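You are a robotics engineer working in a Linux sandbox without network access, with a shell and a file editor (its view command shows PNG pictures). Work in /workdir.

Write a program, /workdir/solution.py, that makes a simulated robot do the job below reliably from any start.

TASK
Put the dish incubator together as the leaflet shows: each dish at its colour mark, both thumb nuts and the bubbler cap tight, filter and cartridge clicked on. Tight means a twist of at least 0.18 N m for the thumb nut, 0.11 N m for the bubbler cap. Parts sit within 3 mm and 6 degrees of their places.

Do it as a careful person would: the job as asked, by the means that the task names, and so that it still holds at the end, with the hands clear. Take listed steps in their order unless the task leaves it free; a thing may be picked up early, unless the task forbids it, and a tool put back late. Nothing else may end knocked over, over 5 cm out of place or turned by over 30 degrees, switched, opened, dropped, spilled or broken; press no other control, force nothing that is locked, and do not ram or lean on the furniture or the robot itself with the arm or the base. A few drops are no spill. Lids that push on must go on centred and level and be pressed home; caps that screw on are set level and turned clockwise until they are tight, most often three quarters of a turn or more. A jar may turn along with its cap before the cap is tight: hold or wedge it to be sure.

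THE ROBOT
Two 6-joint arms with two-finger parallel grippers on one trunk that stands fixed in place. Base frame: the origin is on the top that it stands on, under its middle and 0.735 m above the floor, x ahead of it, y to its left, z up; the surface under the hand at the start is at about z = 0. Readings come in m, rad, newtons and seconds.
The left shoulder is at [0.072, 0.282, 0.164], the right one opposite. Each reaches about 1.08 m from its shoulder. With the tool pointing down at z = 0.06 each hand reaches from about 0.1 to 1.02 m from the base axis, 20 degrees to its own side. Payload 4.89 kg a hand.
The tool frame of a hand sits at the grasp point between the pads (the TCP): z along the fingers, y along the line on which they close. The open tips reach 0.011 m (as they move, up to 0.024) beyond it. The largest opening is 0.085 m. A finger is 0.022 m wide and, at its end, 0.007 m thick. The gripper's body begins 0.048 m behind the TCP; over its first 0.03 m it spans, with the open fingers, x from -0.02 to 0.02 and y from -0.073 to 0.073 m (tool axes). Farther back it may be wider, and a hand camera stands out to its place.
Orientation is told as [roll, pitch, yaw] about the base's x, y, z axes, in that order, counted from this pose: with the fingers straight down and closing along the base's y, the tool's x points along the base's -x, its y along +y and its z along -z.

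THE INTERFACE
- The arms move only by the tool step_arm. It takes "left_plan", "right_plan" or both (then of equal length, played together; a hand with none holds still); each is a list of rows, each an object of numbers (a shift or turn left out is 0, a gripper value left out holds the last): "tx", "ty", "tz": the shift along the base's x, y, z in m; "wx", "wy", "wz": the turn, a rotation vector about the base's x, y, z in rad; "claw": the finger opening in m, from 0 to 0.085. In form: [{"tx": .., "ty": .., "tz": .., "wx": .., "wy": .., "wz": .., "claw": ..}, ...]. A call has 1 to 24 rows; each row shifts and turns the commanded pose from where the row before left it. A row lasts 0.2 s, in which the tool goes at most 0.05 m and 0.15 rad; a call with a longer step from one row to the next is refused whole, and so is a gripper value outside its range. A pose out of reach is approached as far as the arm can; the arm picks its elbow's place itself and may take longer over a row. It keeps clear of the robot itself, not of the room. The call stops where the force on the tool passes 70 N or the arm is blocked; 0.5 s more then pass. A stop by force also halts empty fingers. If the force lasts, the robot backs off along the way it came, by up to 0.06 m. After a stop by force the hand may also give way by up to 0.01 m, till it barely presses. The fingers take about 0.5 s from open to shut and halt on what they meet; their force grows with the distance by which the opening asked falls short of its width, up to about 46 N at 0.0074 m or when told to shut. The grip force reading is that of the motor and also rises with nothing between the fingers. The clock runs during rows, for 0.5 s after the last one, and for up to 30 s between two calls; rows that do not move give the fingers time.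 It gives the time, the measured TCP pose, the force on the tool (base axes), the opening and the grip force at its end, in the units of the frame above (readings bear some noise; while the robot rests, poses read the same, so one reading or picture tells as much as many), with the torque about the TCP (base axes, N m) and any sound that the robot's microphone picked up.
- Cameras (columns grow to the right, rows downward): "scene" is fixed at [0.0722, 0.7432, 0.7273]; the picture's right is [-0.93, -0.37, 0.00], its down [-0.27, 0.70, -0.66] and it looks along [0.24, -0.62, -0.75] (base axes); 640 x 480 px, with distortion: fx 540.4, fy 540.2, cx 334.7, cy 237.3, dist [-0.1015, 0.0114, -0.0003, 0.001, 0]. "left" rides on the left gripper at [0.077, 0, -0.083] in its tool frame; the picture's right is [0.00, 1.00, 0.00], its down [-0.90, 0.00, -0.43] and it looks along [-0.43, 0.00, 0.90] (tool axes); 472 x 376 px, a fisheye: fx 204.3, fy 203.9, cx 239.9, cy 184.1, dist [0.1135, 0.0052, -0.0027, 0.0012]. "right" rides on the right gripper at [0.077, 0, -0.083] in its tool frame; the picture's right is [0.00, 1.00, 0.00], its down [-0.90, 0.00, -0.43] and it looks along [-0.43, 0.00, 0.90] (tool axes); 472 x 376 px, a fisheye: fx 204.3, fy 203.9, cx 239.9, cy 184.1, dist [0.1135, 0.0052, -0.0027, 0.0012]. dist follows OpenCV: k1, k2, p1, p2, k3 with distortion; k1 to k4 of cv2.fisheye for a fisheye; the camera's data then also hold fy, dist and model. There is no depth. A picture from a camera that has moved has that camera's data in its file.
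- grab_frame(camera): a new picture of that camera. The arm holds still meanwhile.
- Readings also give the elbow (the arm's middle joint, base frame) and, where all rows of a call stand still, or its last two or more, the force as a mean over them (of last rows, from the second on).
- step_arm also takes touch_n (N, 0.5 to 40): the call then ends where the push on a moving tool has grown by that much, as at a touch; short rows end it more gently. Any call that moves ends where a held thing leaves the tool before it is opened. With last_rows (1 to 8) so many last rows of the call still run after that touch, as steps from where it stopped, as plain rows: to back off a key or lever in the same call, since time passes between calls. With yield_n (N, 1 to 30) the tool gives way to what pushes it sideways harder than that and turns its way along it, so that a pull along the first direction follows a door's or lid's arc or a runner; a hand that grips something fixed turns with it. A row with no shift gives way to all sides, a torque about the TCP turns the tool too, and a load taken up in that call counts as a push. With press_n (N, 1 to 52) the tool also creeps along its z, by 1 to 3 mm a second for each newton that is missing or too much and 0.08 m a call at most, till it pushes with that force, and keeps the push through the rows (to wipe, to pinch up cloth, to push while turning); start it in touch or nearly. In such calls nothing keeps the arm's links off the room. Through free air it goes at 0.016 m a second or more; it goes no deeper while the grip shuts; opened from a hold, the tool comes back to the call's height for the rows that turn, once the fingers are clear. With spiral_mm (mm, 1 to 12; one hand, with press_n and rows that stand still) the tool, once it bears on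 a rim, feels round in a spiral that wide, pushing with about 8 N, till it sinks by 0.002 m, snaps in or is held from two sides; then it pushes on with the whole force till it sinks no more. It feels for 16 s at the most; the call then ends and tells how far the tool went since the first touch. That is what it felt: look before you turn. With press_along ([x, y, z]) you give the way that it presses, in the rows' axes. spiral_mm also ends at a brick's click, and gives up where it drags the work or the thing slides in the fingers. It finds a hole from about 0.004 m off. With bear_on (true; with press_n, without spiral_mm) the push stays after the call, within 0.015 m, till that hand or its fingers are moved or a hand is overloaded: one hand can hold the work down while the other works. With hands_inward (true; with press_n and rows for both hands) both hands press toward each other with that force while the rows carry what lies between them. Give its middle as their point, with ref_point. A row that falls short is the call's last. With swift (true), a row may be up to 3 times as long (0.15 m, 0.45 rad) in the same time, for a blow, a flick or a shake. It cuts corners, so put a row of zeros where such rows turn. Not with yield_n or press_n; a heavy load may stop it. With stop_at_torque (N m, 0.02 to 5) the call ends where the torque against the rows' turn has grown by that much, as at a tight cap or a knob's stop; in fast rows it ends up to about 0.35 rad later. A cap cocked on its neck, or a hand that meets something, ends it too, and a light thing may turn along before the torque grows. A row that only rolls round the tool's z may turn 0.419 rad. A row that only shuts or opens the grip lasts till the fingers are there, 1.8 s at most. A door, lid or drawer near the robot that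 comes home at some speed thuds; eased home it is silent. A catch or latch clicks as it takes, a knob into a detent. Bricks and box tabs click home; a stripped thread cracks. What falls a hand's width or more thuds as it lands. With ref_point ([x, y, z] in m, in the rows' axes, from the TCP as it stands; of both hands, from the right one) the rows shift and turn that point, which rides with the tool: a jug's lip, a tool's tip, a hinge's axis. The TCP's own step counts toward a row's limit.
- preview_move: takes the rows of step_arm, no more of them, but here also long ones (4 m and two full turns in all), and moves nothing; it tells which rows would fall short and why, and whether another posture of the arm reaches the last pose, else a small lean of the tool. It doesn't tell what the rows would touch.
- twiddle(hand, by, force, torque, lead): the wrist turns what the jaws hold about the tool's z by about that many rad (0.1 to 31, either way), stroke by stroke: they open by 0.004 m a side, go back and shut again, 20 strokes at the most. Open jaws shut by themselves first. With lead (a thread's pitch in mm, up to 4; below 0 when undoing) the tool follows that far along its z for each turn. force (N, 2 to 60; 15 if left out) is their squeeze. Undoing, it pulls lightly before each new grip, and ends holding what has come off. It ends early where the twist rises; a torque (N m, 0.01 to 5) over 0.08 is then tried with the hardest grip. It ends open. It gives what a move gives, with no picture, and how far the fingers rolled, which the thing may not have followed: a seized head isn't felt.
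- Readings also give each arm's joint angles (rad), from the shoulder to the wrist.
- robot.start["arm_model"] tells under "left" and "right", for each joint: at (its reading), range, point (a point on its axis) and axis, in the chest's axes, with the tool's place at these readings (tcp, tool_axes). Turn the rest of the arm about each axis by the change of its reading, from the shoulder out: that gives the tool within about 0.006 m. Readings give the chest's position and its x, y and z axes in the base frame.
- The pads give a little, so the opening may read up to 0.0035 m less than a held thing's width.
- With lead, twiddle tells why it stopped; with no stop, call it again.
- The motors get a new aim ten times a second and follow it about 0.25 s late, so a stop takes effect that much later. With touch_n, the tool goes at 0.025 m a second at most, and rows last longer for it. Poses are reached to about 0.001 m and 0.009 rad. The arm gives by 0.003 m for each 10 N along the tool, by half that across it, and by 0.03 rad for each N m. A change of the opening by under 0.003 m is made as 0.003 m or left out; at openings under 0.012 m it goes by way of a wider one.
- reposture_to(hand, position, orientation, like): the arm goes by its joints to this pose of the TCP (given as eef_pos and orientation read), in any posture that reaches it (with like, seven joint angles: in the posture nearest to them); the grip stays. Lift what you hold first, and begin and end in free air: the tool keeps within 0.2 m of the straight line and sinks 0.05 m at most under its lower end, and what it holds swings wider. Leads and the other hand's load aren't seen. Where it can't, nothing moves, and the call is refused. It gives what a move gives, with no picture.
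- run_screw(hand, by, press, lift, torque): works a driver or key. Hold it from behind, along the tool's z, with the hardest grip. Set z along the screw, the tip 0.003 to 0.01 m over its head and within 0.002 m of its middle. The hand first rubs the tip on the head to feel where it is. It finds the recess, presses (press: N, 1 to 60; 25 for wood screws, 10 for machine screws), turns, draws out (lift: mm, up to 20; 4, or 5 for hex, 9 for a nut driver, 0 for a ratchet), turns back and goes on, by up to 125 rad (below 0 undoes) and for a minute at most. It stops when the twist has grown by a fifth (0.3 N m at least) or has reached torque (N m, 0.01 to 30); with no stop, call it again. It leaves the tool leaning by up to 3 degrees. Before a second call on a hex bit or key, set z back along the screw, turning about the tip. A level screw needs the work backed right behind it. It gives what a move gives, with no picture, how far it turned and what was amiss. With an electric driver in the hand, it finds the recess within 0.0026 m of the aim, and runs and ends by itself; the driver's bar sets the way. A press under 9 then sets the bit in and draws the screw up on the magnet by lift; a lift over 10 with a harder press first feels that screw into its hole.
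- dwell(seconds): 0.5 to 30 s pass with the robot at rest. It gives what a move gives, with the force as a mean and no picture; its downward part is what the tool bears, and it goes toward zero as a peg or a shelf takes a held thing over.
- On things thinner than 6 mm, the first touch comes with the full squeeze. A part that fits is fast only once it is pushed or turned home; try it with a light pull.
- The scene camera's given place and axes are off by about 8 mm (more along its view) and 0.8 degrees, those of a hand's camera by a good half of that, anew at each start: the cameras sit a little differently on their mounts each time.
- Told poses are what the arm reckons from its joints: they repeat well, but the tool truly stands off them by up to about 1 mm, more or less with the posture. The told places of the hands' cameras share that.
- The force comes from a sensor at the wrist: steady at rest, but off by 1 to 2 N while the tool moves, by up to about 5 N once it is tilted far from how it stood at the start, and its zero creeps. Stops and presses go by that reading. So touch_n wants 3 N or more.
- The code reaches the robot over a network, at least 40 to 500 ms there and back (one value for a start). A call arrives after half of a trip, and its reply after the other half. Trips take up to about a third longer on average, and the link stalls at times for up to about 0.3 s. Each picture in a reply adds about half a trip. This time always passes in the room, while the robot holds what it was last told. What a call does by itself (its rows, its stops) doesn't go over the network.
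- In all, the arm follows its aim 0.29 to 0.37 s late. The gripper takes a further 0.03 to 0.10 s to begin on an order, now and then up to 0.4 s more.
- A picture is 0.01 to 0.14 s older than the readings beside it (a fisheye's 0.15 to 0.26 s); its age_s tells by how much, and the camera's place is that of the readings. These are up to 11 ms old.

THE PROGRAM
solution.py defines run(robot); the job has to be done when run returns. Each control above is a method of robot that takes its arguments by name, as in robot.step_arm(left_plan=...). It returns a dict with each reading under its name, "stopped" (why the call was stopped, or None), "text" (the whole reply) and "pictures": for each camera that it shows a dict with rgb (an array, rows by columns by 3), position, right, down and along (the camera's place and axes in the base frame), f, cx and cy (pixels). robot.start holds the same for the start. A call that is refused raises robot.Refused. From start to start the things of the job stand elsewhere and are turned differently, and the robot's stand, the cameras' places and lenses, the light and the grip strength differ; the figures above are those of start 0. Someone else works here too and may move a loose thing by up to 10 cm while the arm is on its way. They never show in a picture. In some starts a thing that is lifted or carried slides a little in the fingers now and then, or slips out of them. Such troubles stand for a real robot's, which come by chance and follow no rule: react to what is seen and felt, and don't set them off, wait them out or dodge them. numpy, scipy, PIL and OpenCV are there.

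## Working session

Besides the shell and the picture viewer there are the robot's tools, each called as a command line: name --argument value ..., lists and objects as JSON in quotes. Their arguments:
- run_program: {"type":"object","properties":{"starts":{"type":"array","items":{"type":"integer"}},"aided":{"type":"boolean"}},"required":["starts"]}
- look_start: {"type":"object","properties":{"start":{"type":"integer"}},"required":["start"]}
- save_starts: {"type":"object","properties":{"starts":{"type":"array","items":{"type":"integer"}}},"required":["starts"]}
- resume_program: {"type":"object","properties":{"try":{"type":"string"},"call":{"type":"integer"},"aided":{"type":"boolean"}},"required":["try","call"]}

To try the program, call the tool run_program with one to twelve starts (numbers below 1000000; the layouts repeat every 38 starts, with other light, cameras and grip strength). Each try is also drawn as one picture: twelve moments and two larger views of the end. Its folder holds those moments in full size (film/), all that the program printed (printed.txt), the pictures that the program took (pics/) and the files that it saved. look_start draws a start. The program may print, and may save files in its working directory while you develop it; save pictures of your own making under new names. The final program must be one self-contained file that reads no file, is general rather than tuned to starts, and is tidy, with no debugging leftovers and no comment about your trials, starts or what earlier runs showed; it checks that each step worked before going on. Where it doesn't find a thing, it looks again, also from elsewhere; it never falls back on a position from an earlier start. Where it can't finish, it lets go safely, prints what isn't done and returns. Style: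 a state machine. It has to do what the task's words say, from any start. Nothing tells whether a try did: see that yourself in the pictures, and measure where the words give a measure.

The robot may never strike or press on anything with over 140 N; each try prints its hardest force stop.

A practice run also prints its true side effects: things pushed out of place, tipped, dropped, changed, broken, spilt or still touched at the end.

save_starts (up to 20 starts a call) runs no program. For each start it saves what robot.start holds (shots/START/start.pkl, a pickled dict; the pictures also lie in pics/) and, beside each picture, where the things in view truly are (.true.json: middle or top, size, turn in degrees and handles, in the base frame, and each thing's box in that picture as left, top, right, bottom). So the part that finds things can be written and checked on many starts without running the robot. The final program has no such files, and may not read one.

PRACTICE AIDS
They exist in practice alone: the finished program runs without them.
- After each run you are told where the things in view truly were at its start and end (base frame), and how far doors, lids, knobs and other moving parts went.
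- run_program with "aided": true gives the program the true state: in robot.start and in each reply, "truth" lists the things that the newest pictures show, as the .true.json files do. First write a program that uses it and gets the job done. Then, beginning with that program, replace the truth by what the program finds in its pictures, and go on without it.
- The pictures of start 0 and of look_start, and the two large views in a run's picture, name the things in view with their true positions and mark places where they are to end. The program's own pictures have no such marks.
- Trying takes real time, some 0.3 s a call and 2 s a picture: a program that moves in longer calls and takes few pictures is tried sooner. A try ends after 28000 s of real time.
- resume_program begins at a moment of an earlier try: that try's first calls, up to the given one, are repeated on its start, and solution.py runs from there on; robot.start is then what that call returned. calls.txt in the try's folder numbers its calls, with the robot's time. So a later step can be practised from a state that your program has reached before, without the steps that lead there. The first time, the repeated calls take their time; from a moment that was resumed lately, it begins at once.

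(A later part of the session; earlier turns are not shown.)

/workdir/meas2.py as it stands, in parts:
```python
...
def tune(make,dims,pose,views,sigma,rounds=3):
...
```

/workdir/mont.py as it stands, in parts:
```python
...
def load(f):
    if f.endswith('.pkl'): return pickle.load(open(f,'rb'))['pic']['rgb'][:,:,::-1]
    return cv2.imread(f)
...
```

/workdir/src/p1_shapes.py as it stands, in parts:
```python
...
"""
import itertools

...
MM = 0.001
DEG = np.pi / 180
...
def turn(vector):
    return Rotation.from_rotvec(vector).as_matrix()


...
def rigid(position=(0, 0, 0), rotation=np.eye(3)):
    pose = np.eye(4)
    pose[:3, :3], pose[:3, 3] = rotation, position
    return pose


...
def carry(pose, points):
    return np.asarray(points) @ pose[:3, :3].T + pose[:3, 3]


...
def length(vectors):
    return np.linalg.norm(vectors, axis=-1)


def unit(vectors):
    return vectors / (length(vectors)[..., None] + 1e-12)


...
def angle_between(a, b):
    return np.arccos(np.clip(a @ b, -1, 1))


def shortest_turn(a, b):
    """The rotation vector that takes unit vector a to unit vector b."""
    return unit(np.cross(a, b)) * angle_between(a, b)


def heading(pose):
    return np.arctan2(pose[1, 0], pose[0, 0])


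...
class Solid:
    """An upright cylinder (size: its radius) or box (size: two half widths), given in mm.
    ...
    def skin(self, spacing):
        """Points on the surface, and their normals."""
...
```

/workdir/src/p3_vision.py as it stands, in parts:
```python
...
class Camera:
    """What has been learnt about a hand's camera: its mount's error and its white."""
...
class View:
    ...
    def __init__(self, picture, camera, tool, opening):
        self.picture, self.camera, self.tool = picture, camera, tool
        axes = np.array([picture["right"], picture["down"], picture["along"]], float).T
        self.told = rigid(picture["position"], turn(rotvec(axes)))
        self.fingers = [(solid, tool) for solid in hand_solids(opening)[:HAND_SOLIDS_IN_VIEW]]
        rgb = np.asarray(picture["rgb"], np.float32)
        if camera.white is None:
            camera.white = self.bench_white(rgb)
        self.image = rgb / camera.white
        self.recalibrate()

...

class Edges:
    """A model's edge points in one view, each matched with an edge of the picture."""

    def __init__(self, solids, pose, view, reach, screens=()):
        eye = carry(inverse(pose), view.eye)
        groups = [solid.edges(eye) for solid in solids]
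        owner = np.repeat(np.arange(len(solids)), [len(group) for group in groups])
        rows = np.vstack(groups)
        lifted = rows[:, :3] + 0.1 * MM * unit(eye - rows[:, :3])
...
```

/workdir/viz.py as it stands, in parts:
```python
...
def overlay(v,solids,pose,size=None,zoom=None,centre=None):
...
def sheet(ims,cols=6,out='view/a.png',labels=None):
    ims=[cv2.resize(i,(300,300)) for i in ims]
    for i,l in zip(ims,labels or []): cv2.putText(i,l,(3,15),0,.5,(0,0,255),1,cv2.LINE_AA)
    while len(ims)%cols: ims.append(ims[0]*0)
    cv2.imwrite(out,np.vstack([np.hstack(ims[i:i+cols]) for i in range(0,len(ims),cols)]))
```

View /workdir/view/a.png

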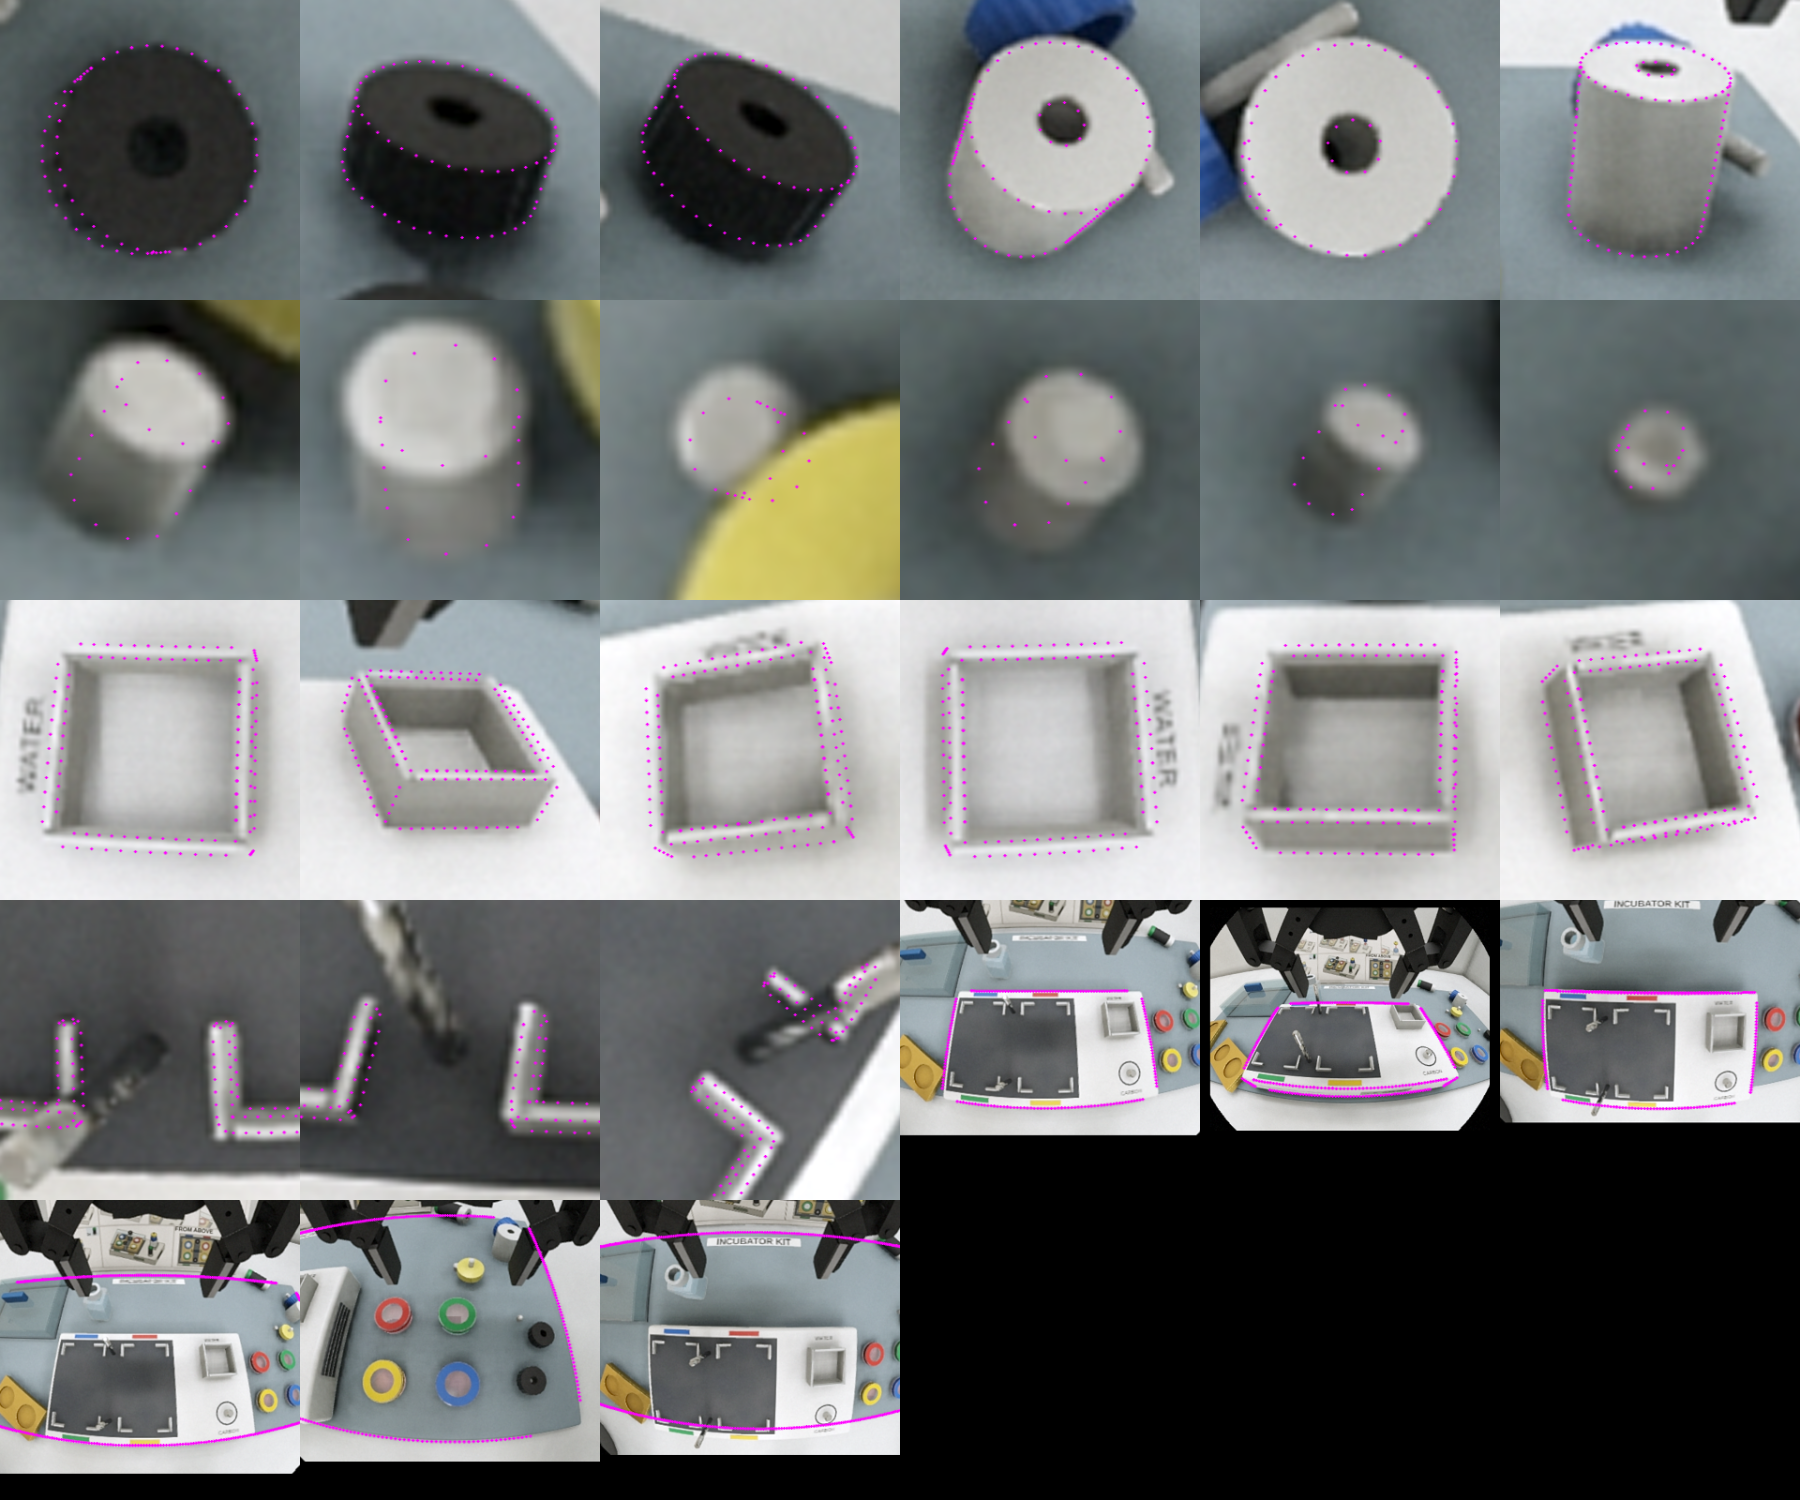

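```bash
cd /workdir
cat > src/p2_models.py <<'E'


class Thing:
    """Solids that belong together, in a frame at the middle of their underside."""

    def __init__(self, solids):
        self.solids = solids
        self.bound = max(length(np.abs(solid.centre) + solid.half) for solid in solids)

    def distance(self, points):
        return np.min([solid.distance(points) for solid in self.solids], axis=0)


class Part(Thing):
    """A loose part of the kit. Its first solid is the one that is looked for in pictures.

    width: its size between the fingers. grip: the height at which they take it, and bite: how
    far their tips go past that. sides: how many turns about its axis look alike (0: round).
    side_grip: the height at which it is taken when it lies, if it can lie.
    """

    def __init__(self, name, solids, width, grip, bite, sides=0, side_grip=None, unseen=()):
        super().__init__([*solids, *unseen])
        self.name, self.shown, self.sides = name, solids, sides
        self.width, self.grip, self.bite = width * MM, grip * MM, bite * MM
        self.side_grip = side_grip and side_grip * MM
        self.skin = np.vstack([solid.skin(max(4 * MM, solid.half.max() / 6))[0] for solid in self.solids])


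COLOURS = ("red", "green", "blue", "yellow")
PLATE = Part("dish plate", [Solid("yellow", (28, 52), 0, 13, holes=[(18.6, 26, 1), (18.6, -26, 1)])],
             width=56, grip=7, bite=4.5, sides=2)
DISHES = {colour: Part(colour + " dish", [Solid(colour, 18, 7, 14, holes=[(11, 0, 1)])],
                       width=37, grip=10.5, bite=4, unseen=[Solid("glass", 17.5, 0, 7)]) for colour in COLOURS}
COVER = Part("cover", [Solid("blue", (5.2, 25.2), 40, 57.6)],
             width=10, grip=49, bite=6.5, sides=2, unseen=[Solid("glass", (62, 81), 0, 40)])
NUT = Part("thumb nut", [Solid("black", 12.7, 4, 14), Solid("black", 7, 0, 4)],
           width=26, grip=9, bite=6, side_grip=8)
BOTTLE = Part("bottle", [Solid("white", 12.3, 54, 68, holes=[(7.9, 0, 1)]), Solid("glass", (17.6, 17.6), 0, 53.5)],
              width=36, grip=42, bite=10, sides=4, side_grip=38)
CAP = Part("bubbler cap", [Solid("blue", 17, 35, 53), Solid("white", 4, 53, 63), Solid("white", 2.8, 0, 35)],
           width=34, grip=44, bite=7, side_grip=44)
FILTER = Part("gas filter", [Solid("yellow", 15, 12, 20), Solid("white", 3, 20, 32)],
              width=30, grip=16, bite=6, side_grip=16, unseen=[Solid("white", 7, 0, 12)])
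CARTRIDGE = Part("cartridge", [Solid("black", 12.9, 12, 50), Solid("green", 12.8, 50, 58),
                               Solid("white", 13, 0, 12, holes=[(4.3, 0, -1)])],
                 width=26, grip=45, bite=12, side_grip=41)
KIT = [PLATE, PLATE, *DISHES.values(), COVER, NUT, NUT, BOTTLE, CAP, FILTER, CARTRIDGE]

# The incubator's frame lies on its top face: x toward the leaflet, y to the left. Sizes in mm.
BOARD_TOP, BASE_TOP = 8 * MM, 48 * MM
PLATE_PLACES = [(0, 93), (0, 7)]
MARK_PLACES = [(69, 93), (69, 7), (-69, 93), (-69, 7)]
STUD_PLACES = [(44, 50), (-44, 50)]
SOCKET_PLACE, NIPPLE_PLACE, HOLDER_PLACE = (30, -92), (-40, -100), (132, -322)
WELL_OFFSET, WELL_FLOOR = 26, 9
MAT = Solid("mat", (63.9, 82.9), -0.02, 0, (0, 50))
BOARD = Solid("board", (155, 380), -48, -40, (72, -2))
HOUSING = Solid("white", (76, 140), -40, -0.1, (0, -2))
HOLDER = Solid("white", 16, -40, -2, HOLDER_PLACE)
FITTINGS = [*(Solid("white", 3, 0, 54, place) for place in STUD_PLACES),
            Solid("white", (22.5, 22.5), 0, 18, SOCKET_PLACE), Solid("white", 4, 0, 10, NIPPLE_PLACE)]
PINS = [Solid("white", 4, -40, -31, place) for place in [(100, -257), (33, -324), (-33, -324)]]
BENCH = Thing([Solid("white", (2000, 2000), -148, -48), BOARD])
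WALLS = Thing([Solid("white", (50, 2000), -50, 1500, (505, 0)), Solid("white", (2000, 50), -50, 1500, (0, -720))])
FIXTURES = [Thing([HOUSING, *FITTINGS]), Thing([HOLDER]), Thing(PINS)]
LEAFLET = Thing([Solid("white", (30, 212), 0, 300, (30, 0))])
LEAFLET_POSE = rigid((245 * MM, 0, -BASE_TOP), turn(27 * DEG * Y))
MAST = Thing([Solid("black", 60, 0, 300)])


# ---------------------------------------------------------------- the hand

WIDE_OPEN = 0.085
DOWN = np.diag([-1.0, 1.0, -1.0])
LENS = np.array([0.077, 0, -0.083])
PAD_HALF_WIDTH = 11 * MM
WRIST_SOLIDS = [Solid("hand", 39, -145, -85), Solid("hand", (19, 18), -113, -76, (82, 0)),
                Solid("hand", (20, 8), -122, -96, (52, 0)), Solid("hand", (15, 20), -114, -76, (-44, 0))]


def tip_reach(opening):
    """How far the finger tips stand beyond the TCP."""
    return np.sqrt(0.0575 ** 2 - (opening / 2 - 0.0056) ** 2) - 0.033


def finger_solids(opening):
    half, tip = opening / 2 / MM, tip_reach(opening) / MM
    solids = [Solid("hand", (20, max(63, half + 31)), -100, min(-48, tip - 62))]
    for side in (-1, 1):
        solids += [Solid("hand", (11.5, 4), tip - 40, tip, (0, side * (half + 4))),
                   Solid("hand", (14, 9), tip - 48, tip - 36, (0, side * (half + 9))),
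                   Solid("hand", (19, 16), tip - 64, tip - 45, (0, side * (half + 15)))]
    return solids


@functools.lru_cache(maxsize=None)
def hand_points(opening):
    """Points on the hand's surface, in the tool's frame."""
    solids = finger_solids(opening) + WRIST_SOLIDS
    points = [solid.skin(np.clip(solid.half.min(), 6 * MM, 12 * MM))[0] for solid in solids]
    corners = np.array(list(itertools.product((-1, 1), repeat=3)))
    return np.vstack(points + [solid.centre + corners * solid.half for solid in solids if not solid.round])


def attitude(yaw, lean=np.zeros(3)):
    """The tool pointing down, turned by yaw and then leaned by a level rotation vector."""
    return turn(lean) @ turn(yaw * Z) @ DOWN


def yaw_and_lean(tool):
    lean = shortest_turn(-Z, tool[:3, 2])
    return heading(turn(-lean) @ tool[:3, :3] @ DOWN), lean
E
sed -i 's/^import itertools/import functools\nimport itertools/' src/p1_shapes.py
python3 - <<'E'
s=open('/workdir/src/p3_vision.py').read()
s=s.replace("hand_solids(opening)[:HAND_SOLIDS_IN_VIEW]","finger_solids(opening)")
s=s.replace("class Edges:","PIXEL_NOISE = 0.8\n\n\nclass Edges:")
open('/workdir/src/p3_vision.py','w').write(s)
E
cat > src/p5_arms.py <<'E'


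# ---------------------------------------------------------------- the arms

class Trouble(Exception):
    """A step did not go as it should; it may be tried again."""


def beads(start, end, radius, count):
    """A link as a row of spheres: x, y, z and radius."""
    return np.c_[np.linspace(start, end, count), np.full(count, radius)]


def gap_between(first, second):
    return (length(first[:, None, :3] - second[None, :, :3]) - first[:, 3:] - second[:, 3]).min()


class Arm:
    """One arm: its geometry, its readings and its moves."""

    UPPER, FORE, SIDESTEP, WRIST, HAND = 0.425, 0.392, 0.134, 0.1, 0.242
    ROLL_LIMIT = 2.85

    def __init__(self, link, side):
        self.link, self.side = link, side
        self.mirror = -1 if side == "left" else 1
        self.shoulder = np.add(link.robot.start["arm_model"][side]["point"][0], link.reading["chest position"])
        self.camera = Camera()
        self.calibrated = False
        self.aimed_opening = WIDE_OPEN

    @property
    def pose(self):
        rotation = Rotation.from_euler("xyz", self.read("orientation")).as_matrix()
        return rigid(self.read("eef_pos"), rotation @ DOWN)

    @property
    def opening(self):
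        return float(self.read("grip_width"))

    def read(self, name):
        return np.array(self.link.reading[f"{self.side}_{name}"])

    def pan(self, tool):
        """The direction of the arm's plane."""
        wrist = tool[:3, 3] - self.HAND * tool[:3, 2] - self.shoulder
        offset = np.arcsin(min(1, self.SIDESTEP / length(wrist[:2])))
        return np.arctan2(wrist[1], wrist[0]) - self.mirror * offset

    def links(self, tool):
        """Spheres that cover the arm's inner and outer links, and the room left to its limits."""
        pan, along = self.pan(tool), tool[:3, 2]
        out = np.array([np.cos(pan), np.sin(pan), 0])
        across = np.cross(Z, out)
        inward = self.mirror * across
        wrist = tool[:3, 3] - self.HAND * along
        offset = np.cross(along, across)
        knuckle = wrist - self.WRIST * unit(offset)
        span = np.array([(knuckle - self.shoulder) @ out, knuckle[2] - self.shoulder[2]])
        reach = length(span)
        cosine = (self.UPPER ** 2 + reach ** 2 - self.FORE ** 2) / (2 * self.UPPER * reach)
        rise = np.arctan2(span[1], span[0]) + np.arccos(np.clip(cosine, -1, 1))
        elbow = self.shoulder + self.UPPER * (np.cos(rise) * out + np.sin(rise) * Z)
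        step = self.SIDESTEP * inward
        inner = np.vstack([beads(self.shoulder * (1, 1, 0), self.shoulder, 0.065, 4),
                           beads(self.shoulder, self.shoulder + 1.1 * step, 0.06, 4),
                           beads(self.shoulder + step, elbow + step, 0.052, 11)])
        outer = np.vstack([beads(elbow + step, elbow, 0.06, 3), beads(elbow, knuckle - step, 0.045, 10),
                           beads(knuckle - 1.1 * step, knuckle, 0.045, 4), beads(knuckle, wrist, 0.045, 3),
                           beads(wrist - 0.015 * along, wrist + 0.12 * along, 0.042, 4)])
        roll = angle_between(tool[:3, 0], -unit(offset))
        room = min(reach - 0.157, 0.8 - reach, span[0] - 0.02, length(offset) - 0.4, (self.ROLL_LIMIT - roll) / 4)
        return inner, outer, room
E
cat > dev.py <<'E'
import pickle,glob,json,os,time
for _f in sorted(glob.glob('/workdir/src/p*.py')): exec(compile(open(_f).read(),_f,'exec'))
from viz import overlay,sheet
class FakeLink:
    def __init__(s,start):
        s.robot=s; s.start=start; s.reading=dict(start)
def fake(n=0): return FakeLink(pickle.load(open(f'/workdir/shots/{n}/start.pkl','rb')))
E
cat > t1.py <<'E'
from dev import *
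for n in (0,1,32):
  L=fake(n)
  for side in('left','right'):
    a=Arm(L,side); i,o,r=a.links(a.pose); print(side,i[-1,:3].round(3),a.read('elbow'),round(a.pan(a.pose),3),a.read('joint angles')[0],round(r,3))
a=Arm(L,'right')
for z,lean,laz,yaw,m,R in pickle.load(open('runs/008_start2/reach.pkl','rb')):
    if m is None or m[0]!='2' or z>0.3: continue
    T=rigid([0.12+float(m[2]),-0.42,z],R); T[0,3]-=0.0
    T[0,3]=0.06+0.06+float(m[2])
    i,o,r=a.links(T); P=carry(T,hand_points(0.085)); g=gap_between(np.c_[P,np.zeros(len(P))],i); g2=gap_between(o[-7:],i)
    print('%.2f %d %d %d: room %.3f hand %.3f wrist %.3f'%(z,lean,laz,yaw,r,g,g2)) if r>0.005 else None
print(len(P))
E
python3 t1.py
```

```text
left [0.082 0.287 0.589] [0.071  0.4143 0.5889] 0.084 -0.084 0.243
right [ 0.081 -0.282  0.587] [ 0.0979 -0.408   0.5872] 0.13 0.131 0.251
left [0.074 0.246 0.574] [0.147  0.3501 0.5741] -0.615 0.614 0.181
right [ 0.227 -0.177  0.498] [ 0.1011 -0.161   0.498 ] -1.702 -1.702 0.106
left [0.015 0.281 0.585] [0.0991 0.3759 0.5851] -0.717 0.717 0.17
right [ 0.191 -0.3    0.573] [ 0.064  -0.3031  0.573 ] -1.541 -1.543 0.255
0.04 20 0 180: room 0.006 hand 0.031 wrist 0.055
0.04 20 315 0: room 0.006 hand 0.007 wrist 0.048
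0.04 45 0 0: room 0.041 hand 0.008 wrist 0.071
0.04 45 0 180: room 0.083 hand 0.038 wrist 0.113
0.04 45 45 0: room 0.010 hand -0.000 wrist 0.058
0.04 45 45 180: room 0.050 hand 0.037 wrist 0.093
0.04 45 270 0: room 0.039 hand 0.016 wrist 0.061
0.04 45 315 0: room 0.059 hand 0.023 wrist 0.076
0.04 45 315 180: room 0.071 hand 0.040 wrist 0.088
0.12 0 0 0: room 0.031 hand 0.013 wrist 0.069
0.12 20 0 0: room 0.078 hand 0.022 wrist 0.076
0.12 20 45 0: room 0.044 hand 0.005 wrist 0.062
0.12 20 90 0: room 0.019 hand 0.001 wrist 0.065
0.12 20 180 0: room 0.007 hand 0.036 wrist 0.056
0.12 20 225 0: room 0.035 hand 0.015 wrist 0.063
0.12 20 270 0: room 0.068 hand 0.013 wrist 0.063
0.12 20 315 0: room 0.088 hand 0.016 wrist 0.078
0.12 45 0 0: room 0.109 hand 0.021 wrist 0.085
0.12 45 45 0: room 0.065 hand 0.009 wrist 0.058
0.12 45 90 0: room 0.017 hand 0.008 wrist 0.065
0.12 45 225 0: room 0.030 hand 0.022 wrist 0.062
0.12 45 270 0: room 0.102 hand 0.018 wrist 0.072
0.12 45 315 0: room 0.140 hand 0.025 wrist 0.110
0.22 0 0 0: room 0.031 hand 0.059 wrist 0.132
0.22 20 0 0: room 0.056 hand 0.022 wrist 0.119
0.22 20 180 0: room 0.035 hand 0.087 wrist 0.141
0.22 20 225 0: room 0.014 hand 0.052 wrist 0.108
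0.22 20 270 0: room 0.043 hand 0.019 wrist 0.107
0.22 20 315 0: room 0.072 hand 0.022 wrist 0.123
0.22 45 0 0: room 0.132 hand 0.008 wrist 0.108
0.22 45 45 0: room 0.112 hand 0.022 wrist 0.113
0.22 45 90 0: room 0.023 hand 0.017 wrist 0.079
0.22 45 180 0: room 0.020 hand 0.087 wrist 0.067
0.22 45 225 0: room 0.029 hand 0.012 wrist 0.068
0.22 45 270 0: room 0.133 hand 0.026 wrist 0.102
0.22 45 315 0: room 0.168 hand 0.026 wrist 0.124
978
```

```bash
cd /workdir && ls && wc -l src/*.py && cat src/p1_shapes.py
```

```text
ba0.py
cal006.npy
cam0.py
dev.py
exp1.py
exp2.py
exp3.py
exp4.py
exp5.py
layout.py
lib0.py
m1.py
m2.py
m3.py
meas.py
meas2.py
mont.py
montage.py
pics
reach.py
runs
shots
solution.py
src
start0
t1.py
truth_tab.py
view
viz.py
walls.py
  182 src/p1_shapes.py
  113 src/p2_models.py
  193 src/p3_vision.py
   73 src/p5_arms.py
  561 total
"""Put the dish incubator together, in the leaflet's order.

Every part is a small model of boxes and cylinders. The same models are fitted to the
hand cameras' pictures and are used to plan grasps and paths that touch nothing else.
Poses are 4 x 4 matrices in the robot's base frame; lengths are in metres.
"""
import functools
import itertools

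import cv2
import numpy as np
from scipy.spatial.transform import Rotation

MM = 0.001
DEG = np.pi / 180
X, Y, Z = np.eye(3)


# ---------------------------------------------------------------- poses

def turn(vector):
    return Rotation.from_rotvec(vector).as_matrix()


def rotvec(matrix):
    return Rotation.from_matrix(matrix).as_rotvec()


def rigid(position=(0, 0, 0), rotation=np.eye(3)):
    pose = np.eye(4)
    pose[:3, :3], pose[:3, 3] = rotation, position
    return pose


def inverse(pose):
    return rigid(-pose[:3, 3] @ pose[:3, :3], pose[:3, :3].T)


def carry(pose, points):
    return np.asarray(points) @ pose[:3, :3].T + pose[:3, 3]


def shifted(pose, shift):
    return rigid(pose[:3, 3] + shift, pose[:3, :3])


def length(vectors):
    return np.linalg.norm(vectors, axis=-1)


def unit(vectors):
    return vectors / (length(vectors)[..., None] + 1e-12)


def wrap(angle, period=2 * np.pi):
    return (angle + period / 2) % period - period / 2


def angle_between(a, b):
    return np.arccos(np.clip(a @ b, -1, 1))


def shortest_turn(a, b):
    """The rotation vector that takes unit vector a to unit vector b."""
    return unit(np.cross(a, b)) * angle_between(a, b)


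def heading(pose):
    return np.arctan2(pose[1, 0], pose[0, 0])


def tilt(pose):
    return angle_between(pose[:3, 2], Z)


def circle(count):
    angles = (np.arange(count) + 0.5) * 2 * np.pi / count
    return np.c_[np.cos(angles), np.sin(angles), np.zeros(count)]


def spread(half, spacing):
    """Evenly spaced points inside -half..half."""
    count = max(1, round(2 * half / spacing))
    return ((np.arange(count) + 0.5) / count * 2 - 1) * half


# ---------------------------------------------------------------- shapes

class Solid:
    """An upright cylinder (size: its radius) or box (size: two half widths), given in mm.

    holes lists round openings in its end faces as (radius, y, +1 top or -1 bottom).
    """

    def __init__(self, paint, size, low, high, at=(0, 0), holes=()):
        self.paint = paint
        self.round = np.isscalar(size)
        self.half = np.array([*np.broadcast_to(size, 2), (high - low) / 2]) * MM
        self.centre = np.array([*at, (low + high) / 2]) * MM
        self.holes = [(radius * MM, y * MM, side) for radius, y, side in holes]
        self.rims = None

    def distance(self, points):
        offset = np.abs(points - self.centre)
        if self.round:
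            gaps = np.stack([length(offset[..., :2]) - self.half[0], offset[..., 2] - self.half[2]], -1)
        else:
            gaps = offset - self.half
        return length(np.maximum(gaps, 0)) + np.minimum(gaps.max(-1), 0)

    def hides(self, points, eye):
        """Which points have this solid between them and the eye."""
        start, ray = points - self.centre, eye - points + 1e-9
        near, far = (-self.half - start) / ray, (self.half - start) / ray
        enter, leave = np.minimum(near, far).max(1), np.maximum(near, far).min(1)
        if self.round:
            a, b = (ray[:, :2] ** 2).sum(1), (start[:, :2] * ray[:, :2]).sum(1)
            root = np.sqrt(np.maximum(b * b - a * ((start[:, :2] ** 2).sum(1) - self.half[0] ** 2), 0))
            enter, leave = np.maximum(enter, (-b - root) / a), np.minimum(leave, (-b + root) / a)
        return np.maximum(enter, 0) < np.minimum(leave, 1)

    def skin(self, spacing):
        """Points on the surface, and their normals."""
        points, normals = [], []
        for axis, side in itertools.product([2] if self.round else range(3), (-1, 1)):
            ranges = [[side * h] if i == axis else spread(h, spacing) for i, h in enumerate(self.half)]
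            face = np.array(list(itertools.product(*ranges)))
            if self.round:
                face = face[length(face[:, :2]) < self.half[0]]
            for radius, y, hole_side in self.holes:
                if axis == 2 and side == hole_side:
                    face = face[length(face[:, :2] - (0, y)) > radius]
            points.append(face)
            normals.append(np.tile(side * np.eye(3)[axis], (len(face), 1)))
        if self.round:
            radial = circle(max(8, round(2 * np.pi * self.half[0] / spacing)))
            for height in spread(self.half[2], spacing):
                points.append(radial * self.half[0] + height * Z)
                normals.append(radial)
        return np.vstack(points) + self.centre, np.vstack(normals)

    def sharp_edges(self):
        """Rows of (point, normal of one face, normal of the other, is a hole's rim)."""
        rows = []
        spacing = np.clip(self.half.max() / 7, 2 * MM, 4 * MM)

        def ring(radius, y, side, hole):
            for radial in circle(max(8, round(2 * np.pi * radius / spacing))):
                point = radial * radius + (0, y, side * self.half[2])
                rows.append([*point, *side * Z, *(-radial if hole else radial), hole])

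        for radius, y, side in self.holes:
            ring(radius, y, side, True)
        if self.round:
            for side in (-1, 1):
                ring(self.half[0], 0, side, False)
        else:
            for (i, j, k), a, b in itertools.product([(2, 0, 1), (2, 1, 0), (0, 1, 2)], (-1, 1), (-1, 1)):
                first, second = a * np.eye(3)[i], b * np.eye(3)[j]
                for along in spread(self.half[k] * 0.85, spacing):
                    rows.append([*(first + second) * self.half + along * np.eye(3)[k], *first, *second, False])
        return np.array(rows)

    def edges(self, eye):
        """Edge points facing the eye: place, tangent, outward way and whether inside the outline."""
        if self.rims is None:
            self.rims = self.sharp_edges()
        points, first, second, hole = self.rims[:, :3], self.rims[:, 3:6], self.rims[:, 6:9], self.rims[:, 9] > 0
        eye = eye - self.centre
        sees_first, sees_second = ((eye - points) * first).sum(1) > 0, ((eye - points) * second).sum(1) > 0
        seen = sees_first | (sees_second & ~hole)
        crease = sees_first & sees_second & ~hole
        outward = np.where((hole | crease)[:, None], second, first + second)
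        rows = np.c_[points, np.cross(first, second), outward, crease][seen]
        if self.round and length(eye[:2]) > 1.5 * self.half[0]:
            for side in (-1, 1):
                radial = turn(side * np.arccos(self.half[0] / length(eye[:2])) * Z) @ unit(eye * (1, 1, 0))
                line = [[*radial * self.half[0] + height * Z, *Z, *radial, False]
                        for height in spread(self.half[2], 2 * MM)]
                rows = np.vstack([rows, line])
        rows[:, :3] += self.centre
        return rows
```

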